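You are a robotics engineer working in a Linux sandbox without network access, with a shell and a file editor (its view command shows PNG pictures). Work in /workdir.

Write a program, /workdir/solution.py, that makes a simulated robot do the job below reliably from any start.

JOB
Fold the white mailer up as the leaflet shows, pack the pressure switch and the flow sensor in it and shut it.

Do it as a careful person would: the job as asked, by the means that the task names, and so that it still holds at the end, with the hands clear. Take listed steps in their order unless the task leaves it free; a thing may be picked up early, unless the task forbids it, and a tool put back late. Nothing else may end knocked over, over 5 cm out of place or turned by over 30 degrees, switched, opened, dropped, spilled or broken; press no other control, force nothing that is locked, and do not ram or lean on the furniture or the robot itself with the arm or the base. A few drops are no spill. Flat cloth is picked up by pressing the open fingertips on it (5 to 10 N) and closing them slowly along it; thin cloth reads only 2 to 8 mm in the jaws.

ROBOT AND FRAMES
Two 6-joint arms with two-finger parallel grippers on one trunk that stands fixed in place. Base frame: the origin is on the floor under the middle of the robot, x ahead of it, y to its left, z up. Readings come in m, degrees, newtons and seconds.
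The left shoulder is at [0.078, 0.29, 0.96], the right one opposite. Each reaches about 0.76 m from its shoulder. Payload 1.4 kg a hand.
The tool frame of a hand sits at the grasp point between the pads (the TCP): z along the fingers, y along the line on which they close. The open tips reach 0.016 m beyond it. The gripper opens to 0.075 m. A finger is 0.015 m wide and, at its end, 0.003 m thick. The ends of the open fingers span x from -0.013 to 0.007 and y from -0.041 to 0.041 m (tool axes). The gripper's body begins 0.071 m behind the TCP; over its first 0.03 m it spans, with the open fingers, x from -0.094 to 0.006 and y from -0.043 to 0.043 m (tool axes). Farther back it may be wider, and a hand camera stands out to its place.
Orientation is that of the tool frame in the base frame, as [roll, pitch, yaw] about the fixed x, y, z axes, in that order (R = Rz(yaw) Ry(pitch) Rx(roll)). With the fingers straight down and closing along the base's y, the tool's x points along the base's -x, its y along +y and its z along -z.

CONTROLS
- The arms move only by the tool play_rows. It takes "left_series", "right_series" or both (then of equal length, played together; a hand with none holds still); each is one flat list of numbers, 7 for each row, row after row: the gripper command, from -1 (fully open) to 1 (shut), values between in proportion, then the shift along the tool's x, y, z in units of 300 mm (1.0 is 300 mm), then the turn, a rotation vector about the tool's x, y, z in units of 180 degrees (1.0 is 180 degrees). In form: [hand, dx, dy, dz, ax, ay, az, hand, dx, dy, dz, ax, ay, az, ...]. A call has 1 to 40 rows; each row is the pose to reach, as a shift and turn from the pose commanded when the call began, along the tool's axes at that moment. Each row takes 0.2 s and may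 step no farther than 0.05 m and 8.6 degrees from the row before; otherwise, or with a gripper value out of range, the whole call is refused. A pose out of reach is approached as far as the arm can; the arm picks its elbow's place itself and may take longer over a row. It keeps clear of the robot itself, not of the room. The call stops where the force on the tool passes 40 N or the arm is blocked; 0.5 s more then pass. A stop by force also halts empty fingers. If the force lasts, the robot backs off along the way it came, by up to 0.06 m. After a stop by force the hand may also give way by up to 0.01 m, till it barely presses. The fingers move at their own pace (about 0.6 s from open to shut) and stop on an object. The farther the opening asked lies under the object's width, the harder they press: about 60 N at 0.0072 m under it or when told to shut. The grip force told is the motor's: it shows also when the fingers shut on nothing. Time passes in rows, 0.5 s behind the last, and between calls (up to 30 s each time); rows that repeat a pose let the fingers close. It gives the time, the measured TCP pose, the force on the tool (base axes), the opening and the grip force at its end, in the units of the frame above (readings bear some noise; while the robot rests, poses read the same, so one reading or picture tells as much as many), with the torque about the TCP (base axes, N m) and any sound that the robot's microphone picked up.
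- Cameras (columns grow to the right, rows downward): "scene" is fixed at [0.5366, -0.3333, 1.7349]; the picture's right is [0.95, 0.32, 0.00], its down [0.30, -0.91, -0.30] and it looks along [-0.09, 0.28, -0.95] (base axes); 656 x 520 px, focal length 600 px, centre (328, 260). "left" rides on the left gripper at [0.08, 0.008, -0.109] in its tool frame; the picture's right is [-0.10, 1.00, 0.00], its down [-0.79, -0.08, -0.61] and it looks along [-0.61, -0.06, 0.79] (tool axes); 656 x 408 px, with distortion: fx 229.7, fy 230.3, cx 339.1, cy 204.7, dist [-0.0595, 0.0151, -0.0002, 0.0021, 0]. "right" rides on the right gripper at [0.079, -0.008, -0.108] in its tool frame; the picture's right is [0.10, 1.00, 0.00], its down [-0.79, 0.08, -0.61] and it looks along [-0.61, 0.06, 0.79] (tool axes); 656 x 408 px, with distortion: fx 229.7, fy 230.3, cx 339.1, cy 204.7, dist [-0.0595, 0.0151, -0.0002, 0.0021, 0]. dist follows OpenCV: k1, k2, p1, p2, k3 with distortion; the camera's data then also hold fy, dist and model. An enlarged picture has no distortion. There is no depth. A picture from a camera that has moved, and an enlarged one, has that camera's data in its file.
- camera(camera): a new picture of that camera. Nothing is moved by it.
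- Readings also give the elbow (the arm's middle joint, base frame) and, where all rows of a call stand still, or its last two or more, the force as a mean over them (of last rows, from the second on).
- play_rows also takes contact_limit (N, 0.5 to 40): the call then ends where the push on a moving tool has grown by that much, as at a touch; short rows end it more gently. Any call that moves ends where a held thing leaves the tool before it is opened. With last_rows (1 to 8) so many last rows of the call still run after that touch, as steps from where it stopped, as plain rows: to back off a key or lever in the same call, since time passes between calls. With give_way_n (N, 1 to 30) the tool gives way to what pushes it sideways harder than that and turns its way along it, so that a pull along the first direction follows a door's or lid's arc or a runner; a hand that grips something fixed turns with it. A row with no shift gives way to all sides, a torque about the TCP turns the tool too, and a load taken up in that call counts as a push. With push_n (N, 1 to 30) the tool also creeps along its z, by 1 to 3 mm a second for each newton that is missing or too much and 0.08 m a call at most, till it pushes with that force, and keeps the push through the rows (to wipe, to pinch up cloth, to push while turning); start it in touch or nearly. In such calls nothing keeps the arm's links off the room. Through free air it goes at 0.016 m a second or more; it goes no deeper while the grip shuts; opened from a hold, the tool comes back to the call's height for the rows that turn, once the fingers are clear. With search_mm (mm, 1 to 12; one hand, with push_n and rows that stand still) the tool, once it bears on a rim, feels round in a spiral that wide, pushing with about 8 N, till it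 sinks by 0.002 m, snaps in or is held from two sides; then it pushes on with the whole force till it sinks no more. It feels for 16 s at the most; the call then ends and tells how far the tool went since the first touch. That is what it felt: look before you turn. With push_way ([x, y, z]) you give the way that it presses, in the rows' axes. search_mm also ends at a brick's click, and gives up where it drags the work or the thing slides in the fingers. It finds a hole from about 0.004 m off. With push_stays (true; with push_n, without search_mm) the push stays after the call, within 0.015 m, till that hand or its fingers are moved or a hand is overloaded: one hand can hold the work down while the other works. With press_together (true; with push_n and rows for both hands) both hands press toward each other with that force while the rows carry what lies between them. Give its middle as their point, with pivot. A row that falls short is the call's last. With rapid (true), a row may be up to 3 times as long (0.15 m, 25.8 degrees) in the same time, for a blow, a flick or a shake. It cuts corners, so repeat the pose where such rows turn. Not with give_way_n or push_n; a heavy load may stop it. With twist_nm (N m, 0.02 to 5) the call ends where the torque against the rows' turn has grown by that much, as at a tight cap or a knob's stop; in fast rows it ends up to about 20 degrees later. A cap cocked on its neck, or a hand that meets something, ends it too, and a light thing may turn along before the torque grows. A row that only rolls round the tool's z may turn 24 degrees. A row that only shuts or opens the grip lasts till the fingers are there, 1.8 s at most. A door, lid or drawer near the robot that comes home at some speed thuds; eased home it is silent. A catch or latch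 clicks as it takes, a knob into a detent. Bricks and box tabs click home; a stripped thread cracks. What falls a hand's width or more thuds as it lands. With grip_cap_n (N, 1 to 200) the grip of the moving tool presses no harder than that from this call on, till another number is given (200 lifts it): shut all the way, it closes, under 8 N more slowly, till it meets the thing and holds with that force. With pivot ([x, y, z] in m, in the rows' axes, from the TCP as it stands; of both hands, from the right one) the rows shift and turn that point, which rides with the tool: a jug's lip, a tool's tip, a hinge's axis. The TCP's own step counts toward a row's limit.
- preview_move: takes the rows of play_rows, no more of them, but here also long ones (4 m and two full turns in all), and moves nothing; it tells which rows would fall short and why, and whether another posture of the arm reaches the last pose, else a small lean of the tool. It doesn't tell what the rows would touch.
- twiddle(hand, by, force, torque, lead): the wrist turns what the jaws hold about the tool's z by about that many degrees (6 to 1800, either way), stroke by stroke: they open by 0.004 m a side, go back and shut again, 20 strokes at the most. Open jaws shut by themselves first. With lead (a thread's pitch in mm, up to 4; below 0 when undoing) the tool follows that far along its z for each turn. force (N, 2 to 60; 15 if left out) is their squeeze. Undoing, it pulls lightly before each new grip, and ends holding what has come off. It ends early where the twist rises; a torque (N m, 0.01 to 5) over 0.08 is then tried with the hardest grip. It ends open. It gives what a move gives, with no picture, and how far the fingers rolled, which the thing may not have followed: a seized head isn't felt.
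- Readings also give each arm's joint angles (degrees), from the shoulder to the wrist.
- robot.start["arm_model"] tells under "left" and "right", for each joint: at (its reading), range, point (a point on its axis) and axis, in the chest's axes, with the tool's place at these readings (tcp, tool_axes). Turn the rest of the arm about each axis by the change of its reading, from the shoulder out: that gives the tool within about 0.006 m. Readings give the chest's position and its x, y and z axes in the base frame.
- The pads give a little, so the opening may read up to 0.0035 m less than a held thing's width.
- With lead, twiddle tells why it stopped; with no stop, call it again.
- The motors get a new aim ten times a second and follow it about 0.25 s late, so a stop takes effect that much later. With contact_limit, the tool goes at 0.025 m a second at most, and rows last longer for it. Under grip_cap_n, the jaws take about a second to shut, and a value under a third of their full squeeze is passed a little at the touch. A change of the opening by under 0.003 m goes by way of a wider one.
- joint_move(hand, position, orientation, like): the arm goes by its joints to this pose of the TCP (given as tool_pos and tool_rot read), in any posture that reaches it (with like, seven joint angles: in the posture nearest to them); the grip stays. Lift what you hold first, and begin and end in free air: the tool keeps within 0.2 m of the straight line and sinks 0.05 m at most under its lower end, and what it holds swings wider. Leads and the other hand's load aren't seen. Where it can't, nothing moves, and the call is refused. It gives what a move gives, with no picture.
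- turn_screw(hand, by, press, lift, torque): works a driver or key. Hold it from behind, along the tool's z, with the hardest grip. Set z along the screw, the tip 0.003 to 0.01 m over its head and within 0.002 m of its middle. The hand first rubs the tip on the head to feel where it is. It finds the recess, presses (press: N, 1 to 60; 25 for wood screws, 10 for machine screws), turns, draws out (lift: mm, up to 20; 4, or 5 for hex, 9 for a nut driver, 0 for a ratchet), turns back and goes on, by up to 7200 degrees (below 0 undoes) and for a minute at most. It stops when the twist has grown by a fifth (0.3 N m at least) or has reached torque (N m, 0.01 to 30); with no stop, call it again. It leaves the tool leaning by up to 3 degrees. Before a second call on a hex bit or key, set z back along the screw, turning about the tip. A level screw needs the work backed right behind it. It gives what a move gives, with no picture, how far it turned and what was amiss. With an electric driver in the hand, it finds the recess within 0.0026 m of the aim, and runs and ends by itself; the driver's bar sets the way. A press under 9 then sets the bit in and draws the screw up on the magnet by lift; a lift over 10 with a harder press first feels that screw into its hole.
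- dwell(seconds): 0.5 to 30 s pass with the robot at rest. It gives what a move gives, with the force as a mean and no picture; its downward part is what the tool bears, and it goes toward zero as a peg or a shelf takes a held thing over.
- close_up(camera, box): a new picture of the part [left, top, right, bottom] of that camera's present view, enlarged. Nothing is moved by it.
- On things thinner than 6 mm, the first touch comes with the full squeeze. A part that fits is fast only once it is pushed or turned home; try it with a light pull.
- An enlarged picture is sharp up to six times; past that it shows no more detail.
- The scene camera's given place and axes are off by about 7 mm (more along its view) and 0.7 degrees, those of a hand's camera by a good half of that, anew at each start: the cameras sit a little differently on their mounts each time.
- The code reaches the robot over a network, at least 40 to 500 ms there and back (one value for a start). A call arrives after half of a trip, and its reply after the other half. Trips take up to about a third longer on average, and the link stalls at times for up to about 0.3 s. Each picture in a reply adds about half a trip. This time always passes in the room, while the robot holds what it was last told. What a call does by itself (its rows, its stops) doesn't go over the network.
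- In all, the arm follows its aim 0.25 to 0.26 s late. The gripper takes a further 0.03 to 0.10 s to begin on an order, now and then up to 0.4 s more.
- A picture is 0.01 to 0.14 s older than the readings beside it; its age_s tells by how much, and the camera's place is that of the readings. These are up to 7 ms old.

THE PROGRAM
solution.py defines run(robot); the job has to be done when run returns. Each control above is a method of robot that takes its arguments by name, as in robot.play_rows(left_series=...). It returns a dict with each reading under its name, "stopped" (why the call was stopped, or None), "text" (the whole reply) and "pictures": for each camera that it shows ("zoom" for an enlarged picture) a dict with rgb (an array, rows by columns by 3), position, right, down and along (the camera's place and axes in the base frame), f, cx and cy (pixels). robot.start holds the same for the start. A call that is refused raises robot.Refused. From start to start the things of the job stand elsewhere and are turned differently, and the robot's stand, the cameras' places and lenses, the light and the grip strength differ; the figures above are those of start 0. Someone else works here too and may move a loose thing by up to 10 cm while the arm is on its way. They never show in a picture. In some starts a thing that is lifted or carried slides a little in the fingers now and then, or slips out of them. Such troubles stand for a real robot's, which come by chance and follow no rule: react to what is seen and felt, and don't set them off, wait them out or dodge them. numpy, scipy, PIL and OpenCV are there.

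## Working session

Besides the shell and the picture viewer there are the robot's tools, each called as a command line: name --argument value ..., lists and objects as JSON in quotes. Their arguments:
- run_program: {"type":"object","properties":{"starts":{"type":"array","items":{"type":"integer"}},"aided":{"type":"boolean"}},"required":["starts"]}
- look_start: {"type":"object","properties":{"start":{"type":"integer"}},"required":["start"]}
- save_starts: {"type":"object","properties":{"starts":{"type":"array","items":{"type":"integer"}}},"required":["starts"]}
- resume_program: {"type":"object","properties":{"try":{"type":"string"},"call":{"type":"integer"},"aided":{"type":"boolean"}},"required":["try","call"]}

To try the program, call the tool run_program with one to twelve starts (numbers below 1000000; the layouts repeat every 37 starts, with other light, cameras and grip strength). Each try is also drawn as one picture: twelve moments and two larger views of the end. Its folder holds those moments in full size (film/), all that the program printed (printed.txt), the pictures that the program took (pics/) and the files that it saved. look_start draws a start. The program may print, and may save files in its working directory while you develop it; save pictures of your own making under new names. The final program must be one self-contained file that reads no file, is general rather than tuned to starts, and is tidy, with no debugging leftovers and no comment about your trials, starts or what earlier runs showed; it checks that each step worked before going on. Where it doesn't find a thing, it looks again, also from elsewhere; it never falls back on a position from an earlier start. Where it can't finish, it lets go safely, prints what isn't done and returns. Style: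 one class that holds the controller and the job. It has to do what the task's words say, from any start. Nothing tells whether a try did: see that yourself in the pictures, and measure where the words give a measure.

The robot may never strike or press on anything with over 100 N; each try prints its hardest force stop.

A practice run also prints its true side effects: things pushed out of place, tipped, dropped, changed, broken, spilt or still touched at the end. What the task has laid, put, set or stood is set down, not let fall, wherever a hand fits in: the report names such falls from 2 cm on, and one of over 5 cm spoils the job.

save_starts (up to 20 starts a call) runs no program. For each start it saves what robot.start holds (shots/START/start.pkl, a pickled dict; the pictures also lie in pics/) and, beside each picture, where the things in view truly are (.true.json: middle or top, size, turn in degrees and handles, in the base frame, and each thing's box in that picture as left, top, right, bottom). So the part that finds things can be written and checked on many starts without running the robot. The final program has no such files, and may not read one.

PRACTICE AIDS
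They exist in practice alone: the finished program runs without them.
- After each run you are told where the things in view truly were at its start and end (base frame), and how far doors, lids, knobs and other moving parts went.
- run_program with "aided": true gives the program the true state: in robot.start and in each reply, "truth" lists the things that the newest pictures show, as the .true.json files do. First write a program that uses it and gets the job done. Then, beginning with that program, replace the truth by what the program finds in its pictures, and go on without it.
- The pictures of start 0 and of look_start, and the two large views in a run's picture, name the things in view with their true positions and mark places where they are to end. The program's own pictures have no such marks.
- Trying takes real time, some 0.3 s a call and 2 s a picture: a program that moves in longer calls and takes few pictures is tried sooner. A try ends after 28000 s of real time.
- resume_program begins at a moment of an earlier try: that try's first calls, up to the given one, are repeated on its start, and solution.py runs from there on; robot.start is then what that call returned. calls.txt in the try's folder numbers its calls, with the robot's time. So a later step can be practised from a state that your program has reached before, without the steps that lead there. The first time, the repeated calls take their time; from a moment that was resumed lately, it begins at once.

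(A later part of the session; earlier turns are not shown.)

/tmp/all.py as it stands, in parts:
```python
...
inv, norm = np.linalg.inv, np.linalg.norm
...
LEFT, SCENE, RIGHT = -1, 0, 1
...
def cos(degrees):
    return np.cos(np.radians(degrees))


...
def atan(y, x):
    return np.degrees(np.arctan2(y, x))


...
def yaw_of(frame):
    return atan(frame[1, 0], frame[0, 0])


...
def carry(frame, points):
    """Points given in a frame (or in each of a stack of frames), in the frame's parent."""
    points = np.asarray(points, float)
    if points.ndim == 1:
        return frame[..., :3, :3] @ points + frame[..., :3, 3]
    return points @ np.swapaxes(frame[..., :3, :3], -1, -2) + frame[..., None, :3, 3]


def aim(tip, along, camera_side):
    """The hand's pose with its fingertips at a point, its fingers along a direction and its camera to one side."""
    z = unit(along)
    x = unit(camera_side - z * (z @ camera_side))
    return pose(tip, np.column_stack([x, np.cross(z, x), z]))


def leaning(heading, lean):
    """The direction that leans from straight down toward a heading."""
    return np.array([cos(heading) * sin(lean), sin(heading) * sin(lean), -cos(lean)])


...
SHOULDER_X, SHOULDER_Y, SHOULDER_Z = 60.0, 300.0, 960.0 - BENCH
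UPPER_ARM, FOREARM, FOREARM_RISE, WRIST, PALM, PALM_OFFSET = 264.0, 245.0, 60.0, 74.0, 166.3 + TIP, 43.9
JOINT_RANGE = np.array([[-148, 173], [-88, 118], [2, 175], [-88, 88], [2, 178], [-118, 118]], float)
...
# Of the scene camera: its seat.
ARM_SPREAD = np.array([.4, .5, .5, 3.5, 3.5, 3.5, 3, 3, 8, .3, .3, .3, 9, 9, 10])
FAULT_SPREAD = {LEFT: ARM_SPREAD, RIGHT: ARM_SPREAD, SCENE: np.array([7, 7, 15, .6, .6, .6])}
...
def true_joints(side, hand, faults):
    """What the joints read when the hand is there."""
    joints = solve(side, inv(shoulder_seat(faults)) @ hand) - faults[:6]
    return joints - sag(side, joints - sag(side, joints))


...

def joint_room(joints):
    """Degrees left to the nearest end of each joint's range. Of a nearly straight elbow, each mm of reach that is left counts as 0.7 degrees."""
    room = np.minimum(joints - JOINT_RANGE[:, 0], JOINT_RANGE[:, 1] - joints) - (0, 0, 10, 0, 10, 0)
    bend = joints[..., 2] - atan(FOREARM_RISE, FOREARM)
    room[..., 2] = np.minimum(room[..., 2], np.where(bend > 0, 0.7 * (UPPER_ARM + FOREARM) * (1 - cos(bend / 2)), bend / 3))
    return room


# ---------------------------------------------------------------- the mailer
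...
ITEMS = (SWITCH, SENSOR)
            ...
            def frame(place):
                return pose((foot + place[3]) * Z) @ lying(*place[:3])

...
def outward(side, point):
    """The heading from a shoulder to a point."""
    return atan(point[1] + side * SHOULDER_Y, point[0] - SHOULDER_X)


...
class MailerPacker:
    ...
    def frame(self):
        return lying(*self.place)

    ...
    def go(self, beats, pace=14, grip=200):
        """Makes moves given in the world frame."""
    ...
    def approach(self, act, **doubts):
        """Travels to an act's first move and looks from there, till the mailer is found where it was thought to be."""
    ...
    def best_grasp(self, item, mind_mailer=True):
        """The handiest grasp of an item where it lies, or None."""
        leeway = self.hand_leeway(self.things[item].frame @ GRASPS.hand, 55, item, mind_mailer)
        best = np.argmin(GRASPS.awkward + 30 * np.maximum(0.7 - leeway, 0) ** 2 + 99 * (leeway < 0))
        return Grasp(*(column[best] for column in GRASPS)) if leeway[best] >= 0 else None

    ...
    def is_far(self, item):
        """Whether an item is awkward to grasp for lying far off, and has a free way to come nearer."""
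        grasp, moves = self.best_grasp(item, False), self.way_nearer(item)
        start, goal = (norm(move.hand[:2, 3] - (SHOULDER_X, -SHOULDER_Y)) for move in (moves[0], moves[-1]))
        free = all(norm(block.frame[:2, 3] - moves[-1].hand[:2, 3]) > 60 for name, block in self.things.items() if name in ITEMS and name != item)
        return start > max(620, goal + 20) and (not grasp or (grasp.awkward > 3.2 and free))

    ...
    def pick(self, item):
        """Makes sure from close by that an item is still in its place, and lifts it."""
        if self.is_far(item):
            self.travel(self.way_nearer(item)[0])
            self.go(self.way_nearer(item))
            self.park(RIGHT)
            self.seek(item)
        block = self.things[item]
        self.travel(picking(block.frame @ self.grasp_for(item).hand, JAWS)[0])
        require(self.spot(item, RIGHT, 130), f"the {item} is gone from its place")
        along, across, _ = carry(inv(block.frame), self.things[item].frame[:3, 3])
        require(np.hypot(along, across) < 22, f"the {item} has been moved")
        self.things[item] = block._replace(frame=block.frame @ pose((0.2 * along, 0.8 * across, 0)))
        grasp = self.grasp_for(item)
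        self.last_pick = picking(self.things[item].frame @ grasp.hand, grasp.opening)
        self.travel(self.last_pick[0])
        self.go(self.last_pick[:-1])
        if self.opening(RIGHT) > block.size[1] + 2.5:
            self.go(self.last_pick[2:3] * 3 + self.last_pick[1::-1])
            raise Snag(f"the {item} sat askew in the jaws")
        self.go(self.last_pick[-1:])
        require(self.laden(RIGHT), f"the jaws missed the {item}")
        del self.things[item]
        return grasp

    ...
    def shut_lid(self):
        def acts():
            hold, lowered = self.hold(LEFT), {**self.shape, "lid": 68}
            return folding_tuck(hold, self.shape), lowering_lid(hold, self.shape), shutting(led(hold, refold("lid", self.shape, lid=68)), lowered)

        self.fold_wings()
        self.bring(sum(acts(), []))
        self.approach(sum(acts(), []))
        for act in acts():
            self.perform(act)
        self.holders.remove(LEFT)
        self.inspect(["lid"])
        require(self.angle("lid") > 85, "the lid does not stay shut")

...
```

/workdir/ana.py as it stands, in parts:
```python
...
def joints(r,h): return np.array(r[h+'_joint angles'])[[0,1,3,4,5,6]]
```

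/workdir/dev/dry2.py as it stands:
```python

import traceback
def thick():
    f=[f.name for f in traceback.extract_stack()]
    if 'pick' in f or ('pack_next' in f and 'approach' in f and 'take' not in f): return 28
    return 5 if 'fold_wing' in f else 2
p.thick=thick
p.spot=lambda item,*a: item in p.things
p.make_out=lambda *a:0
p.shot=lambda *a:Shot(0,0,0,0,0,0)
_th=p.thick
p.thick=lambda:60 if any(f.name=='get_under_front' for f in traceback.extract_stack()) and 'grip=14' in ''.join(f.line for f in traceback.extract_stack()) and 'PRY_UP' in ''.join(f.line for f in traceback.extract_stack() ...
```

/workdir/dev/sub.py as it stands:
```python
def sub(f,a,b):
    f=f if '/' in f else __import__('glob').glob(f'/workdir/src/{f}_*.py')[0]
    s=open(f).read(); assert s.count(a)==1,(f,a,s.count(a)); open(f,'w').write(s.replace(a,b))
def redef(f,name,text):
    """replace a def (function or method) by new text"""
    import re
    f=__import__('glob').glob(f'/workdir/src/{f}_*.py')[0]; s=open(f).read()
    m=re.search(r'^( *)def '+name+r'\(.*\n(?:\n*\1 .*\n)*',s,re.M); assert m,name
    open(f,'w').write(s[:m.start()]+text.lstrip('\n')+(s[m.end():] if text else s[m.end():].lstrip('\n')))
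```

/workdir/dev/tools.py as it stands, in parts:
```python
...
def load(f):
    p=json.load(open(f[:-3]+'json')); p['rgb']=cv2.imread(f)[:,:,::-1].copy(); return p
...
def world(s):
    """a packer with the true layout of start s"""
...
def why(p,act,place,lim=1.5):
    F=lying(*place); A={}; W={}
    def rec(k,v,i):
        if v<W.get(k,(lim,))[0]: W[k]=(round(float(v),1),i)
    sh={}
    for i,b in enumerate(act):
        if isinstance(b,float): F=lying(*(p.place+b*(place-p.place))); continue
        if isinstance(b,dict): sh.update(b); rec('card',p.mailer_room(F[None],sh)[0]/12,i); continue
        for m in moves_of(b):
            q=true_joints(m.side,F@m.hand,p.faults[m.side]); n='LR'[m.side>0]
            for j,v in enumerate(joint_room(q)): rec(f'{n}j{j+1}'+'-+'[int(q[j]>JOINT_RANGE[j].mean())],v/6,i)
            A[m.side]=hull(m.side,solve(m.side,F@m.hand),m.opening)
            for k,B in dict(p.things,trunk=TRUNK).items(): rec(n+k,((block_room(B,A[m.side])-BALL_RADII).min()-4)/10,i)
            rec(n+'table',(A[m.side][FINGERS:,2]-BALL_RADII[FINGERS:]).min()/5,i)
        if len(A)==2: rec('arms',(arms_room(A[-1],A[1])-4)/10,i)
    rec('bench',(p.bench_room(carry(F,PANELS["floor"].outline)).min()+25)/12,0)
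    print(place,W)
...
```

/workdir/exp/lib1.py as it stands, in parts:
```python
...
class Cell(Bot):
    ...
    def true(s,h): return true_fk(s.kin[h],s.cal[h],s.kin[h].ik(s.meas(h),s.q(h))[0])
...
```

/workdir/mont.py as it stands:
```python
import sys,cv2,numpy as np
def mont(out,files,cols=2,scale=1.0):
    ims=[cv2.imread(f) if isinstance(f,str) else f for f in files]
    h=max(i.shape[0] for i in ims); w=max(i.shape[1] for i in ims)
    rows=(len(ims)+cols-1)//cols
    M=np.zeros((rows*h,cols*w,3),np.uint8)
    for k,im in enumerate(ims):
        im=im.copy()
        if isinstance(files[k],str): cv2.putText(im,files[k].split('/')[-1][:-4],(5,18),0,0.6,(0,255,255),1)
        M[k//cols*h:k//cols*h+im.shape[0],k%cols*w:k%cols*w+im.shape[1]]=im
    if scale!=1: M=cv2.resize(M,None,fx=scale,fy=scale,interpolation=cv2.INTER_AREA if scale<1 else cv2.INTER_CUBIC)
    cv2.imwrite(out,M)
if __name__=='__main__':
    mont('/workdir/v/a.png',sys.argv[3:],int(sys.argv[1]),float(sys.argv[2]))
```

```bash
cd /workdir && cat src/d_acts.py
```

```text
# ---------------------------------------------------------------- what the hands do, in the mailer's frame
# An act is a list of beats. A beat is one hand's move, or a tuple of moves that both hands make together,
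# or a dict of the angles that creases have come to, or the share of its way that the mailer is taken by the moves that follow.

Move = namedtuple("Move", "side hand opening force moment", defaults=(0, 0 * Z, 0 * Z))


def moves_of(beat):
    return [beat] if isinstance(beat, Move) else list(beat)


def placed(frame, move):
    return Move(move.side, frame @ move.hand, move.opening, frame[:3, :3] @ move.force, frame[:3, :3] @ move.moment)


def led(move, motion=np.eye(4), press=0):
    """A hold carried along with a motion, pressing down with so many newtons."""
    return Move(move.side, motion @ move.hand, move.opening, -press * Z)


def backed(move, distance, opening):
    return Move(move.side, move.hand @ pose(-distance * Z), opening)


def braced(hold, pusher, press):
    """A hold that sets itself against most of the other hand's level push."""
    force = -0.7 * pusher.force * (1, 1, 0)
    return hold._replace(force=force - press * Z, moment=np.cross((pusher.hand - hold.hand)[:3, 3], force))


def taking(hold, distance=75, opening=38):
    """Open jaws come on to the card and shut; close to the bench they open less."""
    opening = np.clip(2 * (hold.hand[2, 3] - 9) / (abs(hold.hand[2, 1]) + 0.01), 22, opening)
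    return [backed(hold, distance, opening), backed(hold, 0, opening), backed(hold, 0, 0)]


def leaving(hold, distance=75, opening=32):
    return taking(hold, distance, opening)[::-1]


def in_panel(name, shape, spot, along, camera_side, ahead=0):
    """A hand that lies in a panel's plane, so that its jaws close on the card."""
    return folded(name, shape) @ aim((*spot, CARD / 2 + ahead), (*along, 0), (*camera_side, 0))


def off_panel(name, shape, spot, behind):
    """A point behind a panel, on the side that ends up outside."""
    return carry(folded(name, shape), (*spot, CARD / 2 - behind))


def refold(name, shape, **angles):
    """The motion of a panel when some creases change to these angles."""
    return folded(name, {**shape, **angles}) @ inv(folded(name, shape))


def viewpoint(side, target, heading, lean, distance, roll=0):
    """A shut hand whose camera looks at a point, past the fingers."""
    ray = leaning(heading, lean)
    eye = aim(target - distance * ray, ray, leaning(heading, lean - 90)) @ turn(Z, roll) @ turn(Y, 17)
    return Move(side, eye @ pose((-80, 0, 125)))


def outward(side, point):
    """The heading from a shoulder to a point."""
    return atan(point[1] + side * SHOULDER_Y, point[0] - SHOULDER_X)


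SPOTS = np.array([(-115, 0), (115, 0), (0, -20), (0, 165), (-170, 0), (170, 0), (-55, 130), (55, 130)])


def sliding(start, goal, spots):
    """Two fingertips press on the flat blank and drag it from one place to another."""
    def fingers(share, height, press=0, drag=0):
        here, onward = frames_at(start + np.outer((share, share + 0.01), goal - start))
        moves = []
        for side, spot in zip(HANDS, spots):
            tip, next_tip = (carry(frame, (*spot, CARD + height)) for frame in (here, onward))
            heading, reach = outward(side, tip), norm(tip[:2] - (SHOULDER_X, -side * SHOULDER_Y))
            hand = aim(tip, leaning(heading, np.interp(reach, (180, 300, 420, 620), (-14, 0, 6, 42))), leaning(heading, -90))
            moves.append(placed(inv(here), Move(side, hand, 0, drag * unit(next_tip - tip) - press * Z)))
        return [float(share), tuple(moves)]

    drag = [beat for share in (*np.linspace(0, 1, 9), 1) for beat in fingers(share, 0, 13, 7)]
    return fingers(0, 45) + fingers(0, 4) + fingers(0, 0) + fingers(0, 0, 13) + drag + fingers(1, 0, 13) + fingers(1, 1) + fingers(1, 80)


def prying(tilt, opening, press, height=CARD, shut=False):
    """The left hand stands with one finger on the floor; the other one is at the front wall's edge."""
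    inner = pose((-35, -44 + 0.4 * (opening - 63), height)) @ turn(X, -tilt) @ aim(0 * Z, -Z, -X)
    return Move(LEFT, inner @ pose(-(opening / 2 + 2) * Y), 0 if shut else opening, -press * Z)


PRY_DOWN = [prying(-3, 72, 0, 50), prying(-3, 72, 0, 8), prying(-3, 72, 13), prying(-3, 63, 13), prying(-3, 63, 18), prying(-3, 63, 18)]
PRY_UP = [prying(-3, 63, 22, shut=True)] + [prying(tilt, 63, 22, shut=True) for tilt in (1, 5, 10, 15, 19)]
PRY_OFF = [prying(19, 75, 8), prying(19, 75, 0), prying(19, 75, 0, 60)]


def front_pusher(angle, radius=44, behind=5, force=0, lean=55):
    tip = off_panel("front", {"front": angle}, (30, -51.5 - radius), behind)
    return Move(RIGHT, aim(tip, leaning(105, lean), -X), 0, force * np.array([0, sin(angle), cos(angle)]))


UNDER_FRONT = [front_pusher(18, 88), front_pusher(0, 70, -4, lean=50), front_pusher(0, 44, -4, lean=51), front_pusher(22, 42)]


def pinning(spot, heading, press):
    """The left hand comes down and presses on the card."""
    def finger(height, press=0):
        return Move(LEFT, aim((*spot, CARD + 3) - height * leaning(heading, 22), leaning(heading, 30), -X), 0, -press * Z)

    return [finger(70), finger(25), finger(4), finger(0), finger(0, 3), finger(0, 12), finger(0, press), finger(0, press)]


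def floor_raised(angle):
    return turn(X, -angle, PANELS["back"].hinge)


def floor_lifter(angle):
    move = front_pusher(14, np.interp(angle, (15, 55), (42, 30)), 4)
    return move._replace(hand=pose(carry(floor_raised(angle), move.hand[:3, 3]), move.hand[:3, :3]))


PIN_BACK, PIN_FLOOR = pinning((0, 92), -50, 12), pinning((22, 20), 0, 18)
RAISE_FLOOR = [beat for angle in (5, 15, 25, 40, 55, 70, 82, 92, 92, 75, 60, 45, 30, 18, 8)
               for beat in ({"back": angle, "tip": -angle}, floor_lifter(angle))] + [{"back": 38, "tip": 0, "front": 30}]
LAY_FLOOR = [led(PIN_FLOOR[-1], pose(carry(floor_raised(angle), (0, 20, 7)) - (0, 20, CARD + 2))) for angle in (90, 65, 45, 30, 15, 0)] + PIN_FLOOR[-5:]
RAISE_FRONT = [(pusher, PIN_FLOOR[-1]._replace(force=PIN_FLOOR[-1].force - pusher.force * Y)) for angle in (*np.linspace(30, 136, 8), 144, 149, 149)
               for pusher in [front_pusher(angle, force=np.interp(angle, (30, 55, 85), (0, 2, 3)))]]
OFF_FRONT = [(front_pusher(120), PIN_FLOOR[-1])] + [front_pusher(angle) for angle in (100, 80, 60)] + [front_pusher(60, 80, 15), {"front": 71}]
FIRST_FOLDS = [{}] + PRY_DOWN + UNDER_FRONT[:2] + PRY_UP + UNDER_FRONT[2:] + PRY_OFF + PIN_BACK + RAISE_FLOOR + LAY_FLOOR + RAISE_FRONT + OFF_FRONT


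def front_hold(side, shape):
    return Move(side, in_panel("front", shape, (side * 45, -81.5), (0, 1), (-1, 0)))


def slant_front_hold(side, shape):
    return Move(side, in_panel("front", shape, (side * 42, -80), (-side * sin(28), cos(28)), (side, 0)))


def lid_hold(side, shape):
    return Move(side, in_panel("lid", shape, (side * 56, 160), (-side * cos(35), -sin(35)), (0, -1)))


def ear_hold(side, shape):
    return Move(side, in_panel(("back ear", side), shape, (side * 99, 87), (-side * cos(40), -sin(40)), (0, -1)))


def wall_hold(side, _):
    return Move(side, aim((side * 80, 0, 32), leaning(90, 55), -Y))


def raising_back(angle):
    """Folds the back wall far over by its left ear, taking the mailer along to where the arm can do so."""
    def hold(back, press):
        return led(ear_hold(LEFT, {"back": back}), press=press)

    act = []
    for share in np.linspace(0, 1, 7)[1:]:
        back = angle + share * (100 - angle)
        act += [share, {"back": back}, hold(back, 2)]
    return act + [hold(back, 3) for back in (115, 130, 144, 144, 125, 105, 78)] + [{"back": 70}]


def carrying(hold):
    return [beat for share in np.linspace(0, 1, 7)[1:] for beat in (share, {}, led(hold))]


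def steadying(side, back):
    """The hand on the lid stands the back wall at an angle and presses down along it."""
    return lid_hold(side, {"back": back})._replace(force=-8 * np.array([0, cos(back), sin(back)]) - 0.05 * (back - 70) * Y)


def standing_back(side, back):
    """The hand first raises the wall by bending the lid, so that the mailer doesn't skid away under the pressure."""
    bent, steady = lid_hold(side, {"back": back, "lid": 12}), steadying(side, back)
    return [bent, bent, bent._replace(force=steady.force), steady, {"back": back, "lid": 0}]


def folding_back_ear(side, shape):
    """A finger pushes a back ear far round."""
    def finger(angle, radius=None, behind=6, up=0):
        tip = off_panel(ear, {**shape, ear: angle}, (side * (80 + (radius or 27 + angle / 10)), 75.5), behind) + up * Z
        slant = turn(X, np.interp(angle, (0, 60), (24, 10))) @ turn(Z, -side * angle / 10)
        return Move(side, pose(tip) @ slant @ aim(0 * Z, leaning(90 + 90 * side, 48), side * X))

    ear = ("back ear", side)
    return ([finger(0, 75, 20, 30), finger(0, 65, 20), finger(0, 30, 20)] + [finger(a) for a in (0, 20, 40, 60, 80, 100, 120, 135, 150, 150)]
            + [finger(a, 40, 9) for a in (120, 90, 60)] + [finger(50, 70, 20, 10), {ear: 72}])


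def folding_front_ear(side, shape):
    """A finger sweeps a front ear round, and the jaws press it flat on its wall, so that it springs back to a right angle."""
    def jaws(u, ahead, opening=0, height=24):
        return Move(side, in_panel("front", shape, (side * u, -51.5 - height), (-side * sin(46), cos(46)), (side, 0), ahead - opening / 2), opening)

    def sweep(angle, push=0):
        radius = np.interp(angle, (60, 120), (36, 31))
        ahead = (radius + 2 * push) * sin(angle) - 4 * cos(angle)
        force = folded("front", shape)[:3, :3] @ (-side * sin(angle), 0, max(0, cos(angle)))
        return jaws(80 + radius * cos(angle) + 3 * sin(angle), ahead, max(0, ahead + 12))._replace(force=push * force)

    return ([jaws(140, 40, 0, 38), jaws(148, -21, 0, 34), jaws(116, -20, 0, 28)]
            + [sweep(angle, np.interp(angle, (0, 20, 120, 160), (0, 2, 2, 0))) for angle in range(0, 161, 20)]
            + [jaws(55, 7, 20)] + [jaws(56, 1.5)] * 3 + [sweep(angle) for angle in range(160, 59, -20)]
            + [jaws(115, 40, 50, 35), jaws(125, 20, 0, 75), {("front ear", side): 88}])


def ear_jaws(side, u, v, height, opening=0):
    """Jaws that reach over the front wall and straddle both ears of a side, the outer finger at u."""
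    return Move(side, aim((side * (u - opening / 2), v, height), leaning(90, np.interp(height, (12, 28), (43, 56))), -Y), opening)


def gathering_ears(side):
    """The outer finger sweeps the back ear in, and the other hand stands the back wall upright."""
    jaws = [ear_jaws(side, *numbers) for numbers in ((107, -20, 100, 50), (107, 6, 62, 50), (107, 18, 34, 50), (84, 18, 30, 32))]
    return jaws + [steadying(-side, 96), ear_jaws(side, 82, 14, 20, 22), ear_jaws(side, 81, 10, 13, 8), {"back": 92}]


def pinching_ears(side, v):
    """The jaws shut on both ears, their tips at v; the other hand then bends the lid out of the side panels' way."""
    pinch = ear_jaws(side, 79, v, 13)
    return ([ear_jaws(side, 81, v, 13, 8)] * 3 + [pinch] * 3 + [led(pinch, press=3)]
            + [lid_hold(-side, {"back": 92, "lid": lid}) for lid in (0, -12, -24, -24, -10)]
            + [{"back": 92, "lid": -9, ("front ear", side): 92, ("back ear", side): 92, ("back ear", -side): 88}])


def wall_jaws(side, u, height, lean, opening=0, force=(0, 0)):
    """The inner finger's tip at a place in the side wall's section; the hand leans outward."""
    middle = (side * (u + opening / 2 * cos(lean)), -3, height - opening / 2 * sin(lean))
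    return Move(side, pose(middle) @ turn(Y, side * lean) @ aim(0 * Z, leaning(90, 30), -Y), opening, np.array([side * force[0], 0, force[1]]))


def under_side(side, hold):
    """The holding hand rolls the mailer so that the other one gets under the side panel."""
    rolled = led(hold, turn(Y, -9 * side, (-83 * side, 0, 0)))
    return [wall_jaws(side, 215, 60, 55), led(hold), (rolled, wall_jaws(side, 215, 30, 55)), wall_jaws(side, 212, 12, 55),
            wall_jaws(side, 178, 12, 55), wall_jaws(side, 178, 30, 55), led(hold), hold]


def raising_side(side, angles=(25, 35, 45, 55, 65, 75, 82, 88)):
    radii = np.interp(angles, (20, 60), (97, 90))
    return [wall_jaws(side, 83.3 + r * cos(a), 1.5 + r * sin(a), 55, 0, (-sin(a), cos(a))) for a, r in zip(angles, radii)]


def creasing_side(side, hold):
    """Raises a side panel and lets it spring back halfway, where it keeps the ears in."""
    return (under_side(side, hold) + raising_side(side) + raising_side(side, (100, 112, 112, 90, 70, 50))
            + [wall_jaws(side, 190, 100, 55), {("outer", side): 52, ("top", side): 5, ("inner", side): 5}])


def standing_side(side):
    """Stands a side panel upright that has been creased before."""
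    return [wall_jaws(side, 200, 90, 55), wall_jaws(side, 180, 48, 55)] + raising_side(side)[1:]


def rolling(side):
    """One finger rolls the inner wall over the ears while the other one stays outside the outer wall."""
    act = []
    for angle in range(15, 151, 15):
        u, height = 80 - 33 * sin(angle) + 4.85 * cos(angle), 56.6 + 33 * cos(angle) + 4.85 * sin(angle)
        lean = np.interp(angle, (0, 45, 90, 135, 170), (55, 50, 30, 10, 0))
        opening = max(0, (np.interp(angle, (0, 30, 120, 170), (85, 89, 88, 85.5)) - u) / cos(lean))
        act.append(wall_jaws(side, u, height, lean, opening, (-2.5 * max(cos(angle), 0), -2.5 * sin(angle))))
    return act


def clamping(side):
    """The jaws close on the double wall while they rise, so that the tab gets over the floor."""
    return [wall_jaws(side, *numbers) for numbers in ((66, 29, 2, 20), (71, 33, 4, 10), (80, 37, 6), (80, 37, 6), (80, 34, 0))]


def squaring_front(side, angle):
    """The jaws turn the front wall from that angle till its ears stand on the floor."""
    return [led(slant_front_hold(side, {"front": a}), press=8) for a in (*np.linspace(angle, 95, 6), 95)] + [{"front": 92, ("front ear", side): 88}]


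def easing_walls(ear_pinch):
    """Front and back wall lean a little inward when their ears stand on the floor; both hands set them upright."""
    pinch = led(ear_pinch, refold("back", {"back": 92.7}, back=88))
    front = led(slant_front_hold(-pinch.side, {"front": 88}), press=8)
    return [(pinch, front)] * 3 + [{"front": 88, "back": 88}]


def locking(side, press):
    """The jaws press down on the double wall; once they slip, they drag its tab into the slot."""
    return [wall_jaws(side, 80, 33, 0, 0, (0, -press))] * 2


def off_side(side):
    return [wall_jaws(side, 65, 30, 0, 30)] * 2 + [led(wall_jaws(side, 65, 90, 0, 30), pose(-30 * Y))]


Grasp = namedtuple("Grasp", "hand lean short opening awkward")


def all_grasps():
    """The hand's poses on an item, in the item's frame, from the handiest to the most awkward."""
    leans = (*range(-10, 41, 7), 43, 47, 50)
    end, skew, lean, cant, short = np.array(list(itertools.product((0, 180), range(-35, 36, 5), leans, range(-15, 16, 5), (0, 6, 12, 18))), float).T
    hands = turn(Z, skew) @ turn(X, cant) @ turn(Y, -lean) @ aim(0 * Z, -Z, -X)
    tips = hands[:, :3, 2] * (10, 10, 0) + np.outer(-short, X) + np.outer(2 + 5 * sin(lean) + np.abs(cant) / 4, Z)
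    awkward = (skew / 12) ** 2 + (cant / 8) ** 2 + ((lean - 32) / 20) ** 2 + short / 5
    return Grasp(*(column[np.argsort(awkward)] for column in (turn(Z, end) @ pose(tips) @ hands, lean, short, 57 + np.abs(skew) / 2, awkward)))


GRASPS = all_grasps()
BAYS = (-26, 26)


def picking(hand, opening):
    """The right hand comes down on an item, takes it and lifts it; backward, this sets it down."""
    over = Move(RIGHT, pose(25 * Z) @ hand, opening)
    return [led(backed(over, 40, opening), pose(10 * Z)), over, Move(RIGHT, hand, opening)] + [Move(RIGHT, hand)] * 6 + [Move(RIGHT, pose(45 * Z) @ hand)]


def drawing(start, goal):
    """A fingertip of the right hand, which reaches farther than its jaws can grasp, presses on an item and draws it along."""
    def finger(point, height, press=0, drag=0):
        heading = outward(RIGHT, point)
        return Move(RIGHT, aim(point + height * Z, leaning(heading, 55), leaning(heading + 90, 90)), 0, drag * unit(goal - start) - press * Z)

    return [finger(start, 50), finger(start, 10), finger(start, 3, 4), finger(start, 3, 7, 5), finger(goal, 3, 7, 5), finger(goal, 3, 4),
            finger(goal, 10), finger(goal, 50)]


def stowing(u, grasp=Grasp(*(column[0] for column in GRASPS)), width=32):
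    """The right hand sets an item down in the mailer, lengthwise from front to back; one that hangs askew turns flat in the jaws."""
    def jaws(height, opening=0, press=0):
        return Move(RIGHT, aim((u, 8 - 0.8 * grasp.short, height), leaning(90, np.clip(grasp.lean, 30, 42 - grasp.short / 2)), -Y), opening, -press * Z)

    return ([led(jaws(105), pose(-15 * Y)), jaws(80), jaws(18), jaws(9), jaws(9, 0, 4), jaws(9, 0, 4), jaws(9, 0, 1)]
            + [jaws(9, width + 10)] * 3 + [led(jaws(95, width + 10), pose(-5 * Y))])


def swinging_tuck(shape):
    """The right hand takes the tuck from the side and turns it over, while the left one holds the lid."""
    def pinch(angle):
        return Move(RIGHT, in_panel("tuck", {**shape, "tuck": angle}, (40, 226), (-cos(12), -sin(12)), (0, -1)))

    begun = shape.get("tuck", 0)
    return (taking(pinch(begun), 70, 38) + [led(lid_hold(LEFT, shape), press=6)] + [pinch(a) for a in (*np.linspace(begun, 104, 8), 90, 75, 60)]
            + leaving(pinch(53), 70, 30) + [{"tuck": 53}])


def wing_jaws(side, shape, u, ahead, opening=0, v=None):
    """The pushing finger's tip at u, so far ahead of the lid; the other finger is behind it."""
    spot = (side * u, v or 144 + (u - 53) * 0.3)
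    return Move(side, in_panel("lid", shape, spot, (-side * cos(24), -sin(24)), (0, -1), ahead - opening / 2), opening)


def swinging_wing(side, shape, holds):
    """The jaws take a wing and swing it round its crease."""
    def pinch(angle):
        return Move(side, in_panel(("wing", side), {**shape, ("wing", side): angle}, (side * 92, 146), (-side * cos(24), -sin(24)), (0, -1)))

    begun = shape.get(("wing", side), 0)
    return (taking(pinch(begun), 75, 38) + [led(hold, press=4) for hold in holds] + [pinch(a) for a in (*np.linspace(begun, 90, 7), 75, 60)]
            + leaving(pinch(48), 50, 22) + [{("wing", side): 47}])


def flattening_wing(side, shape, holds):
    """A finger sweeps the wing on, and the jaws end up pressing it flat on the lid."""
    def jaws(a):
        reach = np.interp(shape["lid"], (15, 45), (30, 16)) * sin(a)
        move = wing_jaws(side, shape, 72 + (30 if a < 90 else 26) * cos(a), reach - 4 * cos(a), reach + 24, np.interp(a, (90, 160), (149, 143)))
        return move._replace(force=-2 * side * (a > 80) * sin(a) * X)

    return ([wing_jaws(side, shape, 135, 30, 36, 170), wing_jaws(side, shape, 118, 17, 42, 160)]
            + [(jaws(a), *(braced(hold, jaws(a), 6) for hold in holds)) for a in range(40, 161, 20)]
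            + [wing_jaws(side, shape, 51, 7, 24)] + [(wing_hold(side, shape), *map(led, holds))] * 3 + [{("wing", side): 172}])


def wing_hold(side, shape):
    return wing_jaws(side, shape, 53, 1.5)


def tilting_lid(shape):
    """Both hands bring the lid forward till the roots of its wings are between the side walls."""
    return [beat for lid in np.linspace(shape["lid"], 44, 4)[1:]
            for beat in ({"lid": lid}, tuple(wing_hold(side, {**shape, "lid": lid}) for side in HANDS))]


def off_wing(side, shape):
    return [wing_jaws(side, shape, *numbers) for numbers in ((53, 1.5), (55, 9, 18), (62, 14, 26), (80, 14, 26, 160), (125, 10, 26, 185))] + [{("wing", side): 95}]


TUCK_U = 17  # Beside the front wall's thumb notch.


def astride(front_finger, lean, opening, force):
    """The right hand with one finger ahead of the other, the front one at a point."""
    hand = pose(front_finger) @ turn(X, lean) @ aim(opening / 2 * Y, leaning(180, 20), X)
    return Move(RIGHT, hand, opening, np.array(force, float))


def tuck_jaws(shape, lean, gap, force=(0, 0, 0), behind=0):
    """One finger on the outside of the tuck, the other one that gap behind the lid."""
    front = off_panel("tuck", shape, (TUCK_U, 242), CARD / 2 + behind)
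    normal = folded("lid", shape)[:3, 2]
    span = (off_panel("lid", shape, (0, 150), CARD / 2) - front) @ normal / (turn(X, lean)[:3, 1] @ normal)
    return astride(front, lean, min(72, max(0, span) + gap), force)


def folding_tuck(hold, shape):
    def jaws(a):
        force = np.interp(a, (60, 105), (1, 4)) * np.array([0, -cos(0.85 * a + 42), -sin(0.85 * a + 42)])
        return tuck_jaws({**shape, "tuck": a}, 20, np.interp(a, (50, 80), (8, 0)), force)

    begun = np.clip(shape["tuck"], 0, 45)
    start = tuck_jaws({**shape, "tuck": begun - 3}, 20, 16, behind=6)
    return [backed(start, 40, start.opening), start] + [(jaws(a), braced(hold, jaws(a), 3)) for a in np.linspace(begun, 105, 6)] + [{"tuck": 108}]


def lowering_lid(hold, shape):
    """Both hands swing the lid down till the tuck's edge is inside the front wall."""
    jaws = {lid: tuck_jaws({**shape, "lid": lid, "tuck": 113}, 20 + 0.6 * (lid - 43), 3, (0, 3, -2)) for lid in (43, 50, 57, 63, 68)}
    return [(move, braced(led(hold, refold("lid", shape, lid=lid)), move, 2)) for lid, move in jaws.items()] + [{"lid": 68}]


def shutting(hold, shape):
    """The right hand's back finger takes the lid over and presses it home; its front finger then sets the front wall upright."""
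    def finger(lid, press, lean=5, opening=55):
        tip = off_panel("lid", {**shape, "lid": lid}, (TUCK_U, 174.6), CARD / 2)
        return astride(tip - opening * turn(X, lean)[:3, 1], lean, opening, -press * Z)

    def drawn(distance, rise):
        return led(backed(hold, distance, 18), pose(-rise * folded("lid", shape)[:3, 2]))

    return ([(finger(69, 4, 30, 44), led(hold)), finger(69, 4, 15, 50), finger(69, 4), drawn(0, 5), drawn(10, 6), drawn(50, 10), drawn(70, 20)]
            + [finger(78, 5), finger(85, 6), finger(90, 8), finger(92, 12), finger(92, 12), finger(92, 10, 18, 58)] + [finger(92, 10, 18, 37)] * 3
            + [finger(92, 6, 18, 58), finger(88, 0, 18, 58), finger(45, 0, 18, 58), led(finger(45, 0, 18, 58), pose((95, 0, 25)))]
            + [{"lid": 91, "tuck": 90, ("wing", LEFT): 95, ("wing", RIGHT): 95}])
```

```bash
cd /workdir && cat dev/dry.py; cat dev/sub.py
```

```text
"""dry.py LAST starts... : kinematics only"""
exec(open('/workdir/dev/tools.py').read())
import traceback
def dry(s,last,verbose=False):
    W=world(s); log=[]
    class Fake:
        class Refused(Exception): pass
        start=pickle.load(open(f'/workdir/shots/{s}/start.pkl','rb')); t=0; n=0
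        def __init__(f): f.r={k:v for k,v in f.start.items() if k!='pictures'}; f.r.update(stopped=None,text='')
        def play_rows(f,**k):
            for side,h in HANDS.items():
                if h+'_series' in k:
                    R=np.reshape(k[h+'_series'],(-1,7)); assert len(R)<=40; r=R[-1]; T=read_pose(f.r,side)@pose(-TIP*Z)@nudge(np.r_[r[1:4]*300,r[4:]*180])
                    f.r.update({h+'_tool_pos':(T[:3,3]+BENCH*Z)/1e3,h+'_tool_rot':Rotation.from_matrix(T[:3,:3]).as_euler('xyz',degrees=True),h+'_opening':max((1-r[0])/2*.075,p.thick()/1e3)})
            f.r.update({h+'_ft_force':[0,0,15] for h in HANDS.values()}); f.t+=len(R)*.2+.8; f.n+=1; return dict(f.r,heard='click')
        def joint_move(f,**k): return dict(f.r)
        def dwell(f,seconds): f.t+=seconds; return dict(f.r)
    p=MailerPacker(Fake()); p.looks=0; p.W=W; p.log=log; p.thick=lambda:2
    def survey():
        p.shape,p.things,p.bench=W.shape,W.things,W.bench
        for side in HANDS: p.park(side)
    def look(*a,**k): p.looks+=len(a)+1; return 0
    p.survey=survey; p.look=look; real=p.station; go=p.go; where=lambda:'/'.join([f.name for f in traceback.extract_stack() if hasattr(MailerPacker,f.name)][:-1])
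    def station(*a,**k):
        r=real(*a,**k); t='%.1f@%.0f,%.0f,%.0f'%(r[1],*r[0]); t in log or log.append(t); return r
    def spygo(*a,**k):
        go(*a,**k); d=arms_room(p.balls(-1),p.balls(1))
        if d<3: log.append(f'ARMS{d:.0f}:'+where())
    p.station=station; p.go=spygo; sl=p.slide; p.slide=lambda g:(log.append('s'),sl(g))
    def spyroute(*a):
        r=ROUTE(*a)
        if r[1]>6: log.append('lack%.0f:'%r[1]+where())
        return r
    globals()['route']=spyroute
    if os.path.exists('/workdir/dev/dry2.py'): exec(open('/workdir/dev/dry2.py').read(),{**globals(),'p':p,'s':s})
    t=time.process_time()
    try:
        for i,(w,st,_) in enumerate(p.steps()[:last+1]): st(); log.append(f'|{i}')
    except Snag as e: log.append(f'SNAG {e} {[f.name for f in traceback.extract_tb(e.__traceback__)][1:-1]}')
    print(s,*log[1:],f't={p.robot.t:.0f} n={p.robot.n} pics={p.looks} cpu={time.process_time()-t:.0f}',flush=True)
    return p
ROUTE=route
def job(s): dry(s,int(sys.argv[1]))
if __name__=='__main__' and len(sys.argv)>1:
    from multiprocessing import Pool
    Pool(2).map(job,[int(a) for a in sys.argv[2:]] or range(37),1)
def sub(f,a,b):
    f=f if '/' in f else __import__('glob').glob(f'/workdir/src/{f}_*.py')[0]
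    s=open(f).read(); assert s.count(a)==1,(f,a,s.count(a)); open(f,'w').write(s.replace(a,b))
def redef(f,name,text):
    """replace a def (function or method) by new text"""
    import re
    f=__import__('glob').glob(f'/workdir/src/{f}_*.py')[0]; s=open(f).read()
    m=re.search(r'^( *)def '+name+r'\(.*\n(?:\n*\1 .*\n)*',s,re.M); assert m,name
    open(f,'w').write(s[:m.start()]+text.lstrip('\n')+(s[m.end():] if text else s[m.end():].lstrip('\n')))
```

```bash
cd /workdir && python3 - <<'EOF'
exec(open('dev/sub.py').read())
redef('a','joint_room','''
def joint_room(joints):
    """Degrees left to the nearest end of each joint's range. The elbow is kept well bent: each mm of reach to spare counts as a degree."""
    room = np.minimum(joints - JOINT_RANGE[:, 0], JOINT_RANGE[:, 1] - joints) - (0, 0, 10, 0, 10, 0)
    bend = joints[..., 2] - atan(FOREARM_RISE, FOREARM)
    room[..., 2] = np.minimum(room[..., 2], np.where(bend > 0, (UPPER_ARM + FOREARM) * (1 - cos(bend / 2)), bend / 3) - 10)
    return room
''')
sub('a','.3, .3, .3, 9, 9, 10]','.3, .3, .3, 14, 9, 10]')
sub('g','self.approach(sum(acts(), []))','self.approach(sum(acts(), []), unsure=["tuck"])')
sub('g','''        self.go(self.last_pick[:-1])
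''','''        self.go(self.last_pick[:3])
        self.go(self.last_pick[3:-1])
''')
EOF
cat dev/tools.py | head -40; cat dev/dry2.py
cat > /tmp/t.py <<'EOF'
exec(open('/workdir/dev/tools.py').read())
import json
for s in range(37):
    W=world(s); T={t['name']:t for t in json.load(open(glob.glob(f'/workdir/shots/{s}/pics/*scene*.true.json')[0]))['things']} if 0 else None
    out=[]
    for it in ITEMS:
        if it not in W.things: continue
        b=W.things[it]; d=norm(b.frame[:2,3]-(SHOULDER_X,-SHOULDER_Y)); g=W.best_grasp(it,False)
        if g and g.awkward<2.5: continue
        st=carry(b.frame,b.size[2]*Z); h=outward(RIGHT,st)
        r=[joint_room(true_joints(RIGHT,aim(st,leaning(h,l),leaning(h+90,90)),W.faults[RIGHT]))[2] for l in (55,62,70)]
        out.append('%s d%.0f rel%.0f awk%s far%d room %.0f %.0f %.0f'%(it[:4],d,(yaw_of(b.frame)-h+90)%180-90,g and round(g.awkward,1),W.is_far(it),*r))
    if out: print(s,*out,sep=' | ')
EOF
python3 /tmp/t.py
```

```text
import glob,json,pickle,sys,time,os
os.environ["OMP_NUM_THREADS"]=os.environ["OPENBLAS_NUM_THREADS"]="1"
open('/tmp/all.py','w').write(''.join(open(f).read() for f in sorted(glob.glob('/workdir/src/*.py')))); exec(compile(open('/tmp/all.py').read(),'/tmp/all.py','exec'))
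np.set_printoptions(precision=1,suppress=True,linewidth=220)
sys.path.insert(0,'/workdir')
from mont import mont
TRUE={'front':'front wall','back':'back wall','lid':'lid','tuck':'tuck flap'}
for _s,_n in HANDS.items(): TRUE.update({('front ear',_s):_n+' front ear',('back ear',_s):_n+' back ear',('outer',_s):_n+' outer wall',('top',_s):_n+' wall top',('inner',_s):_n+' inner wall',('wing',_s):_n+' lid wing'})
def short(k): return k if isinstance(k,str) else {'front ear':'fe','back ear':'be','outer':'out','inner':'in'}.get(k[0],k[0])+'LR'[k[1]>0]
def fmt(d,p=0): return ' '.join(f'{short(k)}={v:.{p}f}' for k,v in d.items())
def load(f):
    p=json.load(open(f[:-3]+'json')); p['rgb']=cv2.imread(f)[:,:,::-1].copy(); return p
def read_pose(r,s): return pose(1e3*np.array(r[HANDS[s]+'_tool_pos'])-BENCH*Z,Rotation.from_euler('xyz',r[HANDS[s]+'_tool_rot'],degrees=True).as_matrix())@pose(TIP*Z)
def arm_balls(r,faults):
    return np.vstack([np.c_[hull(s,solve(s,true_hand(s,solve(s,read_pose(r,s)),faults[s])),r[HANDS[s]+'_opening']*1e3),BALL_RADII] for s in HANDS])
def draw(view,shape,k=1,balls=False):
    im=cv2.resize(view.rgb[:,:,::-1],None,fx=k,fy=k); e=visible_edges(view,shape); m=matches([view],shape)[0]
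    for p,a in zip(e.pixel,m): cv2.circle(im,tuple((((p+.5)*k-.5)*16).astype(int)),16,(0,255,0) if a>.4 else (0,0,255),-1,16,4)
    if balls:
        for b in view.balls:
            d=b[:3]-view.pose[:3,3]; A=aim(b[:3],d,np.array([.3,.5,.7])); t=np.arange(0,360,20); P=pixels(view,carry(A,np.c_[cos(t),sin(t),0*t]*b[3]))
            if P.min()>-5e3: cv2.polylines(im,[(P*k).astype('i4')],True,(255,200,0),1)
    return im
def world(s):
    """a packer with the true layout of start s"""
    L=pickle.load(open('/workdir/v/layouts.pkl','rb'))[s]; F,T,cam=pickle.load(open(f'/workdir/v/leaf{s}.pkl','rb'))
    if s==22: F=lying(500,380,-47)
    if s==17: T=lying(472,-98,46)
    p=MailerPacker.__new__(MailerPacker); p.faults={k:np.zeros(15) for k in HANDS}; p.L=L
    p.things={'leaflet':Block(F@turn(X,60)@pose((0,151,-100)),(420,302,100),0),TRAY:Block(T@pose(-3*Z),(190,125,14),0)}
    for k in(SWITCH,SENSOR):
        if k.split()[1] in L: p.things[k]=Block(pose(4*Z)@lying(*L[k.split()[1]]),BLOCKS[k],0)
    p.shape=dict(zip(PLACE,L['mailer']))
    p.bench=ConvexHull(np.vstack([card_points(p.shape),carry(F,SHEET_CORNERS),carry(T,CORNERS*BLOCKS[TRAY])])[:,:2]).equations
    return p
def study(act,starts=range(37),S=None):
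    S=STATIONS if S is None else S; o=[]
    for s in starts:
        G,m,c=world(s).leeway(act,S); o.append(f'{s}:{m.max():.1f}/{(m>1).sum()}@'+','.join(f'{v:.0f}' for v in G[c.argmin()]))
    print('  '.join(o),flush=True)

import traceback
def thick():
    f=[f.name for f in traceback.extract_stack()]
    if 'pick' in f or ('pack_next' in f and 'approach' in f and 'take' not in f): return 28
    return 5 if 'fold_wing' in f else 2
p.thick=thick
p.spot=lambda item,*a: item in p.things
p.make_out=lambda *a:0
p.shot=lambda *a:Shot(0,0,0,0,0,0)
_th=p.thick
p.thick=lambda:60 if any(f.name=='get_under_front' for f in traceback.extract_stack()) and 'grip=14' in ''.join(f.line for f in traceback.extract_stack()) and 'PRY_UP' in ''.join(f.line for f in traceback.extract_stack()) else _th()
8 | pres d660 rel-51 awk3.1 far0 room 67 72 74
10 | pres d693 rel-49 awk9.5 far0 room 37 50 57
12 | flow d707 rel-27 awk8.6 far0 room 23 36 43
13 | pres d692 rel-11 awk3.6 far0 room 38 51 58
14 | flow d708 rel36 awkNone far1 room 23 35 43
16 | flow d677 rel64 awk8.7 far0 room 53 65 68
18 | pres d651 rel-83 awk10.3 far0 room 70 75 75
20 | pres d688 rel55 awk9.9 far0 room 43 55 62
21 | pres d678 rel84 awkNone far1 room 52 65 68
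31 | flow d664 rel65 awk6.7 far0 room 65 70 73
34 | pres d691 rel28 awk4.9 far0 room 39 51 59
35 | flow d648 rel-66 awk4.9 far0 room 71 76 75
36 | pres d684 rel-65 awk11.8 far0 room 46 58 65
```

```bash
cd /workdir && for f in runs/11[45]_start{10,21}/out.txt; do echo $f; grep -A8 'far True' $f | cut -c1-150; done 2>/dev/null | head -44
```

```text
runs/11[45]_start10/out.txt
runs/11[45]_start21/out.txt
```

```bash
cd /workdir && ls -d runs/11[2-5]_*; for f in runs/11[2-5]_start{10,21}/out.txt; do echo $f; grep -A7 'far True' $f | cut -c1-150; done 2>/dev/null | head -44
```

```text
runs/112_start10
runs/112_start12
runs/112_start16
runs/112_start20
runs/112_start21
runs/112_start36
runs/113_start10
runs/113_start20
runs/113_start21
runs/114_start20
runs/115_start20
runs/112_start10/out.txt
pressure switch [723. -49.   0.] -28 far True
    74 [723. -49.  24.] [-0. -0.  1.] o0.0 [-4. -1.  6.] tray(696 -92 6 y147 t0) sens(230 -359 -726 y-44 t90) swit(719 -54 14 y151 t0)
    76 [681. -65.  31.] [-1. -1. -5.] o0.0 [ 2.  1. -2.] tray(696 -92 6 y147 t0) sens(230 -359 -726 y-44 t90) swit(714 -56 14 y151 t0)
    78 [681. -65.  71.] [ 0.  1. -2.] o0.0 [ 3.  2. -1.] tray(696 -92 6 y147 t0) sens(230 -359 -726 y-44 t90) swit(714 -56 14 y151 t0)
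    88 [711. -46.   8.] [ 5.  2. 11.] o66.8 [1. 0. 3.] tray(696 -92 6 y147 t0) sens(230 -359 -726 y-44 t90) swit(714 -56 14 y151 t0)
   MOVED 89 pres [ 9. 11.  4.]
    90 [711. -46.   8.] [ 7.  2. 13.] o31.6 [-2. -1.  5.] tray(700 -86 6 y148 t0) sens(230 -359 -726 y-44 t90) swit(727 -43 18 y171 t10)
    92 [711. -46.  53.] [-3. -2. -4.] o31.6 [ 2.  0. -2.] tray(700 -86 6 y148 t0) sens(230 -359 -726 y-44 t90) swit(716 -47 42 y171 t9)
runs/113_start10/out.txt
pressure switch [717. -58.   4.] 151 far True
    71 [717. -58.  27.] [-2.  1. -3.] o0.0 [-5. -2.  6.] tray(690 -97 6 y147 t0) sens(354 149 13 y-150 t0) swit(713 -59 14 y151 t0)
    73 [717. -58.  27.] [-2. -2. -6.] o0.0 [2. 1. 8.] tray(690 -97 6 y147 t0) sens(354 149 13 y-150 t0) swit(713 -59 14 y151 t0)
    75 [ 664. -112.   27.] [-13.  -8. -23.] o0.0 [2. 1. 2.] tray(687 -99 6 y147 t0) sens(354 149 13 y-150 t0) swit(709 -62 14 y151 t0)
    77 [ 664. -112.   74.] [ 1. -2. -1.] o0.0 [ 3.  1. -1.] tray(687 -99 6 y147 t0) sens(354 149 13 y-150 t0) swit(709 -62 14 y151 t0)
   MOVED 86 pres [11.  9.  3.]
  picked sk 15 ca 15 le 50 sh12
  set sens(354 149 13 y-150 t0) swit(381 105 13 y-151 t0)
runs/112_start21/out.txt
pressure switch [682.  -0.  -0.] 109 far True
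    74 [682.  -0.  23.] [-1. -1. -0.] o0.0 [-5. -1.  6.] tray(642 -20 6 y104 t0) sens(414 -306 -730 y1 t0) swit(685 -8 14 y108 t0)
    76 [642. -20.  30.] [-2. -1. -5.] o0.0 [ 0.  0. -3.] tray(640 -21 6 y105 t0) sens(414 -306 -730 y1 t0) swit(681 -10 14 y108 t0)
    78 [642. -20.  70.] [ 0. -0. -1.] o0.0 [ 3.  1. -1.] tray(640 -21 6 y105 t0) sens(414 -306 -730 y1 t0) swit(681 -10 14 y108 t0)
    88 [686.   3.   8.] [ 6.  6. 12.] o74.9 [-7. -2.  3.] tray(640 -21 6 y105 t0) sens(414 -306 -730 y1 t0) swit(682 -9 14 y108 t0)
   MOVED 89 pres [-4. -8.  1.]
    90 [686.   3.   8.] [ 6.  6. 10.] o34.8 [-6. -1.  3.] tray(641 -21 6 y104 t0) sens(414 -306 -730 y1 t0) swit(681 -16 15 y91 t2)
    92 [686.   3.  53.] [-1.  1. -3.] o34.8 [ 4.  2. -2.] tray(641 -21 6 y104 t0) sens(414 -306 -730 y1 t0) swit(672 -22 44 y91 t2)
runs/113_start21/out.txt
pressure switch [672. -10.   3.] 109 far True
    72 [672. -10.  27.] [ 4.  2. 11.] o27.4 [-1.  0.  8.] tray(631 -23 6 y105 t0) sens(669 3 49 y-30 t67) swit(674 -10 15 y109 t4)
    74 [672. -10.  27.] [2. 2. 7.] o27.4 [-2. -1. 12.] tray(631 -23 6 y105 t0) sens(669 3 48 y-30 t67) swit(674 -10 14 y109 t0)
    76 [609. -43.  27.] [-6.  0. -9.] o27.4 [4. 2. 5.] tray(631 -23 6 y105 t0) sens(597 -31 28 y-31 t65) swit(677 -9 14 y112 t0)
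    78 [609. -43.  74.] [-1.  1. -2.] o27.4 [ 2.  1. -2.] tray(630 -23 6 y105 t0) sens(600 -31 77 y-31 t65) swit(677 -9 14 y112 t0)
   ! 82 heard thud
   MOVED 87 pres [1. 4. 3.]
  picked sk-35 ca-15 le 50 sh 0
```

```bash
cd /workdir && grep -h '   ! .*reach' runs/1*/out.txt runs/9*/out.txt | cut -c6-100 | sed 's/^[0-9]* //' | sed 's/[0-9.]\+/N/g' | sort | uniq -c | sort -rn | head; grep -rh "short by" runs/*/printed.txt runs/*/out.txt 2>/dev/null | cut -c1-330 | sed 's/[0-9]\+/N/g' | sort | uniq -c | sort -rn | head -8; sed -n 1,62p src/e_plan.py
```

```text
      6    ! N left hand ou row N (row N: the arm would meet the other arm; short by N.N
      5    ! N left hand ou row N (row N: the arm would meet the robot's body; short by 
      4    ! N right hand o row N (row N: the arm would meet the robot's body; short by 
      2    ! N right hand o row N (row N: the arm would meet the other arm; short by N.N
      1 right hand would fall short: row N, N, N, N, N, N, N, N, N, N, N, N, N, N, N, N, N, N, N, N, N, N, N, N, N, N (row N: the arm would meet the other arm; short by N.N m and N.N degrees; no clear posture reaches the last pose from here)
      1 right hand would fall short: row N, N, N, N, N, N, N, N, N, N, N, N, N, N, N, N, N (row N: the arm would meet the robot's body; short by N.N m and N.N degrees; no clear posture reaches the last pose from here)
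      1 right hand would fall short: row N, N, N, N, N, N, N, N, N, N, N, N (row N: the arm would meet the other arm; short by N.N m and N.N degrees; no clear posture reaches the last pose from here)
      1 right hand would fall short: row N, N, N, N, N, N, N, N (row N: the arm would meet the robot's body; short by N.N m and N.N degrees; no clear posture reaches the last pose from here)


# ---------------------------------------------------------------- where there is room to work

TRUNK = Block(pose((0, 0, 785 - BENCH)), (330, 820, 75), 0)
STATIONS = np.array(list(itertools.product(range(270, 600, 10), range(-200, 310, 12), range(-150, 20, 4))), float)


def block_room(block, points):
    """Distance of points from a block; inside, it is below 0 by the way to the nearest side."""
    into = inv(block.frame @ pose(block.size[2] / 2 * Z))
    beyond = np.abs(into[:3, :3] @ points.reshape(-1, 3).T + into[:3, 3:]) - np.array(block.size)[:, None] / 2
    return np.where(beyond.max(0) > 0, norm(np.maximum(beyond, 0), axis=0), beyond[:2].max(0)).reshape(points.shape[:-1])


def body_room(points):
    """Distance of points from the robot's trunk and its post."""
    return np.minimum(block_room(TRUNK, points), norm(points[..., :2], axis=-1) - 34)


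def own_room(balls):
    """Room between a hand and its own upper arm and shoulder."""
    shoulder = 2 * balls[..., -4, :] - balls[..., -1, :]
    spine = np.concatenate([np.linspace(shoulder, balls[..., -1, :], 8), np.linspace(shoulder, shoulder - 110 * Z, 4)])
    return (norm(balls[..., :-20, :] - spine[..., None, :], axis=-1) - BALL_RADII[:-20] - 50).min((0, -1))


def arms_room(balls, others):
    squares = (balls ** 2).sum(-1)[..., None] + (others ** 2).sum(-1)[..., None, :] - 2 * balls @ np.swapaxes(others, -1, -2)
    return (np.sqrt(np.abs(squares)) - SHY_RADII - SHY_RADII[:, None]).min((-1, -2))


def frames_at(places):
    return pose(places * (1, 1, 0)) @ turn(Z, places[:, 2])


def line(start, end, step):
    return np.linspace(start, end, int(np.abs((end - start) / step).max()) + 2)


def route(start, goal, room, wanted, step, detours):
    """The corners of a way from start to goal that keeps the wanted room (less near its ends), by up to two detours; and what it lacks."""
    ends = room(np.array([start, goal]))

    def lack(a, b):
        points = line(a, b, step)
        near_ends = [have - 2 + np.abs((points - end) / step).max(1) for end, have in zip((start, goal), ends)]
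        return max(0, (np.minimum(wanted, np.minimum(*near_ends)) - room(points)).max())

    best = (lack(start, goal), [start, goal])
    tried = []
    for via in sorted(detours, key=lambda via: norm((via - start) / step) + norm((via - goal) / step)):
        if not best[0] or len(tried) > 300:
            break
        if lack(via, via) < 3:
            tried.append((via, lack(start, via), lack(via, goal)))
            best = min(best, (max(tried[-1][1:]), [start, via, goal]), key=lambda way: way[0])
    firsts, seconds = (sorted(tried, key=lambda entry: entry[leg])[:10] for leg in (1, 2))
    for (a, first, _), (b, _, last) in itertools.product(firsts, seconds):
        if max(first, last) < best[0]:
            best = min(best, (max(first, last, lack(a, b)), [start, a, b, goal]), key=lambda way: way[0])
    return best[::-1]grep: runs/9*/out.txt: No such file or directory
```

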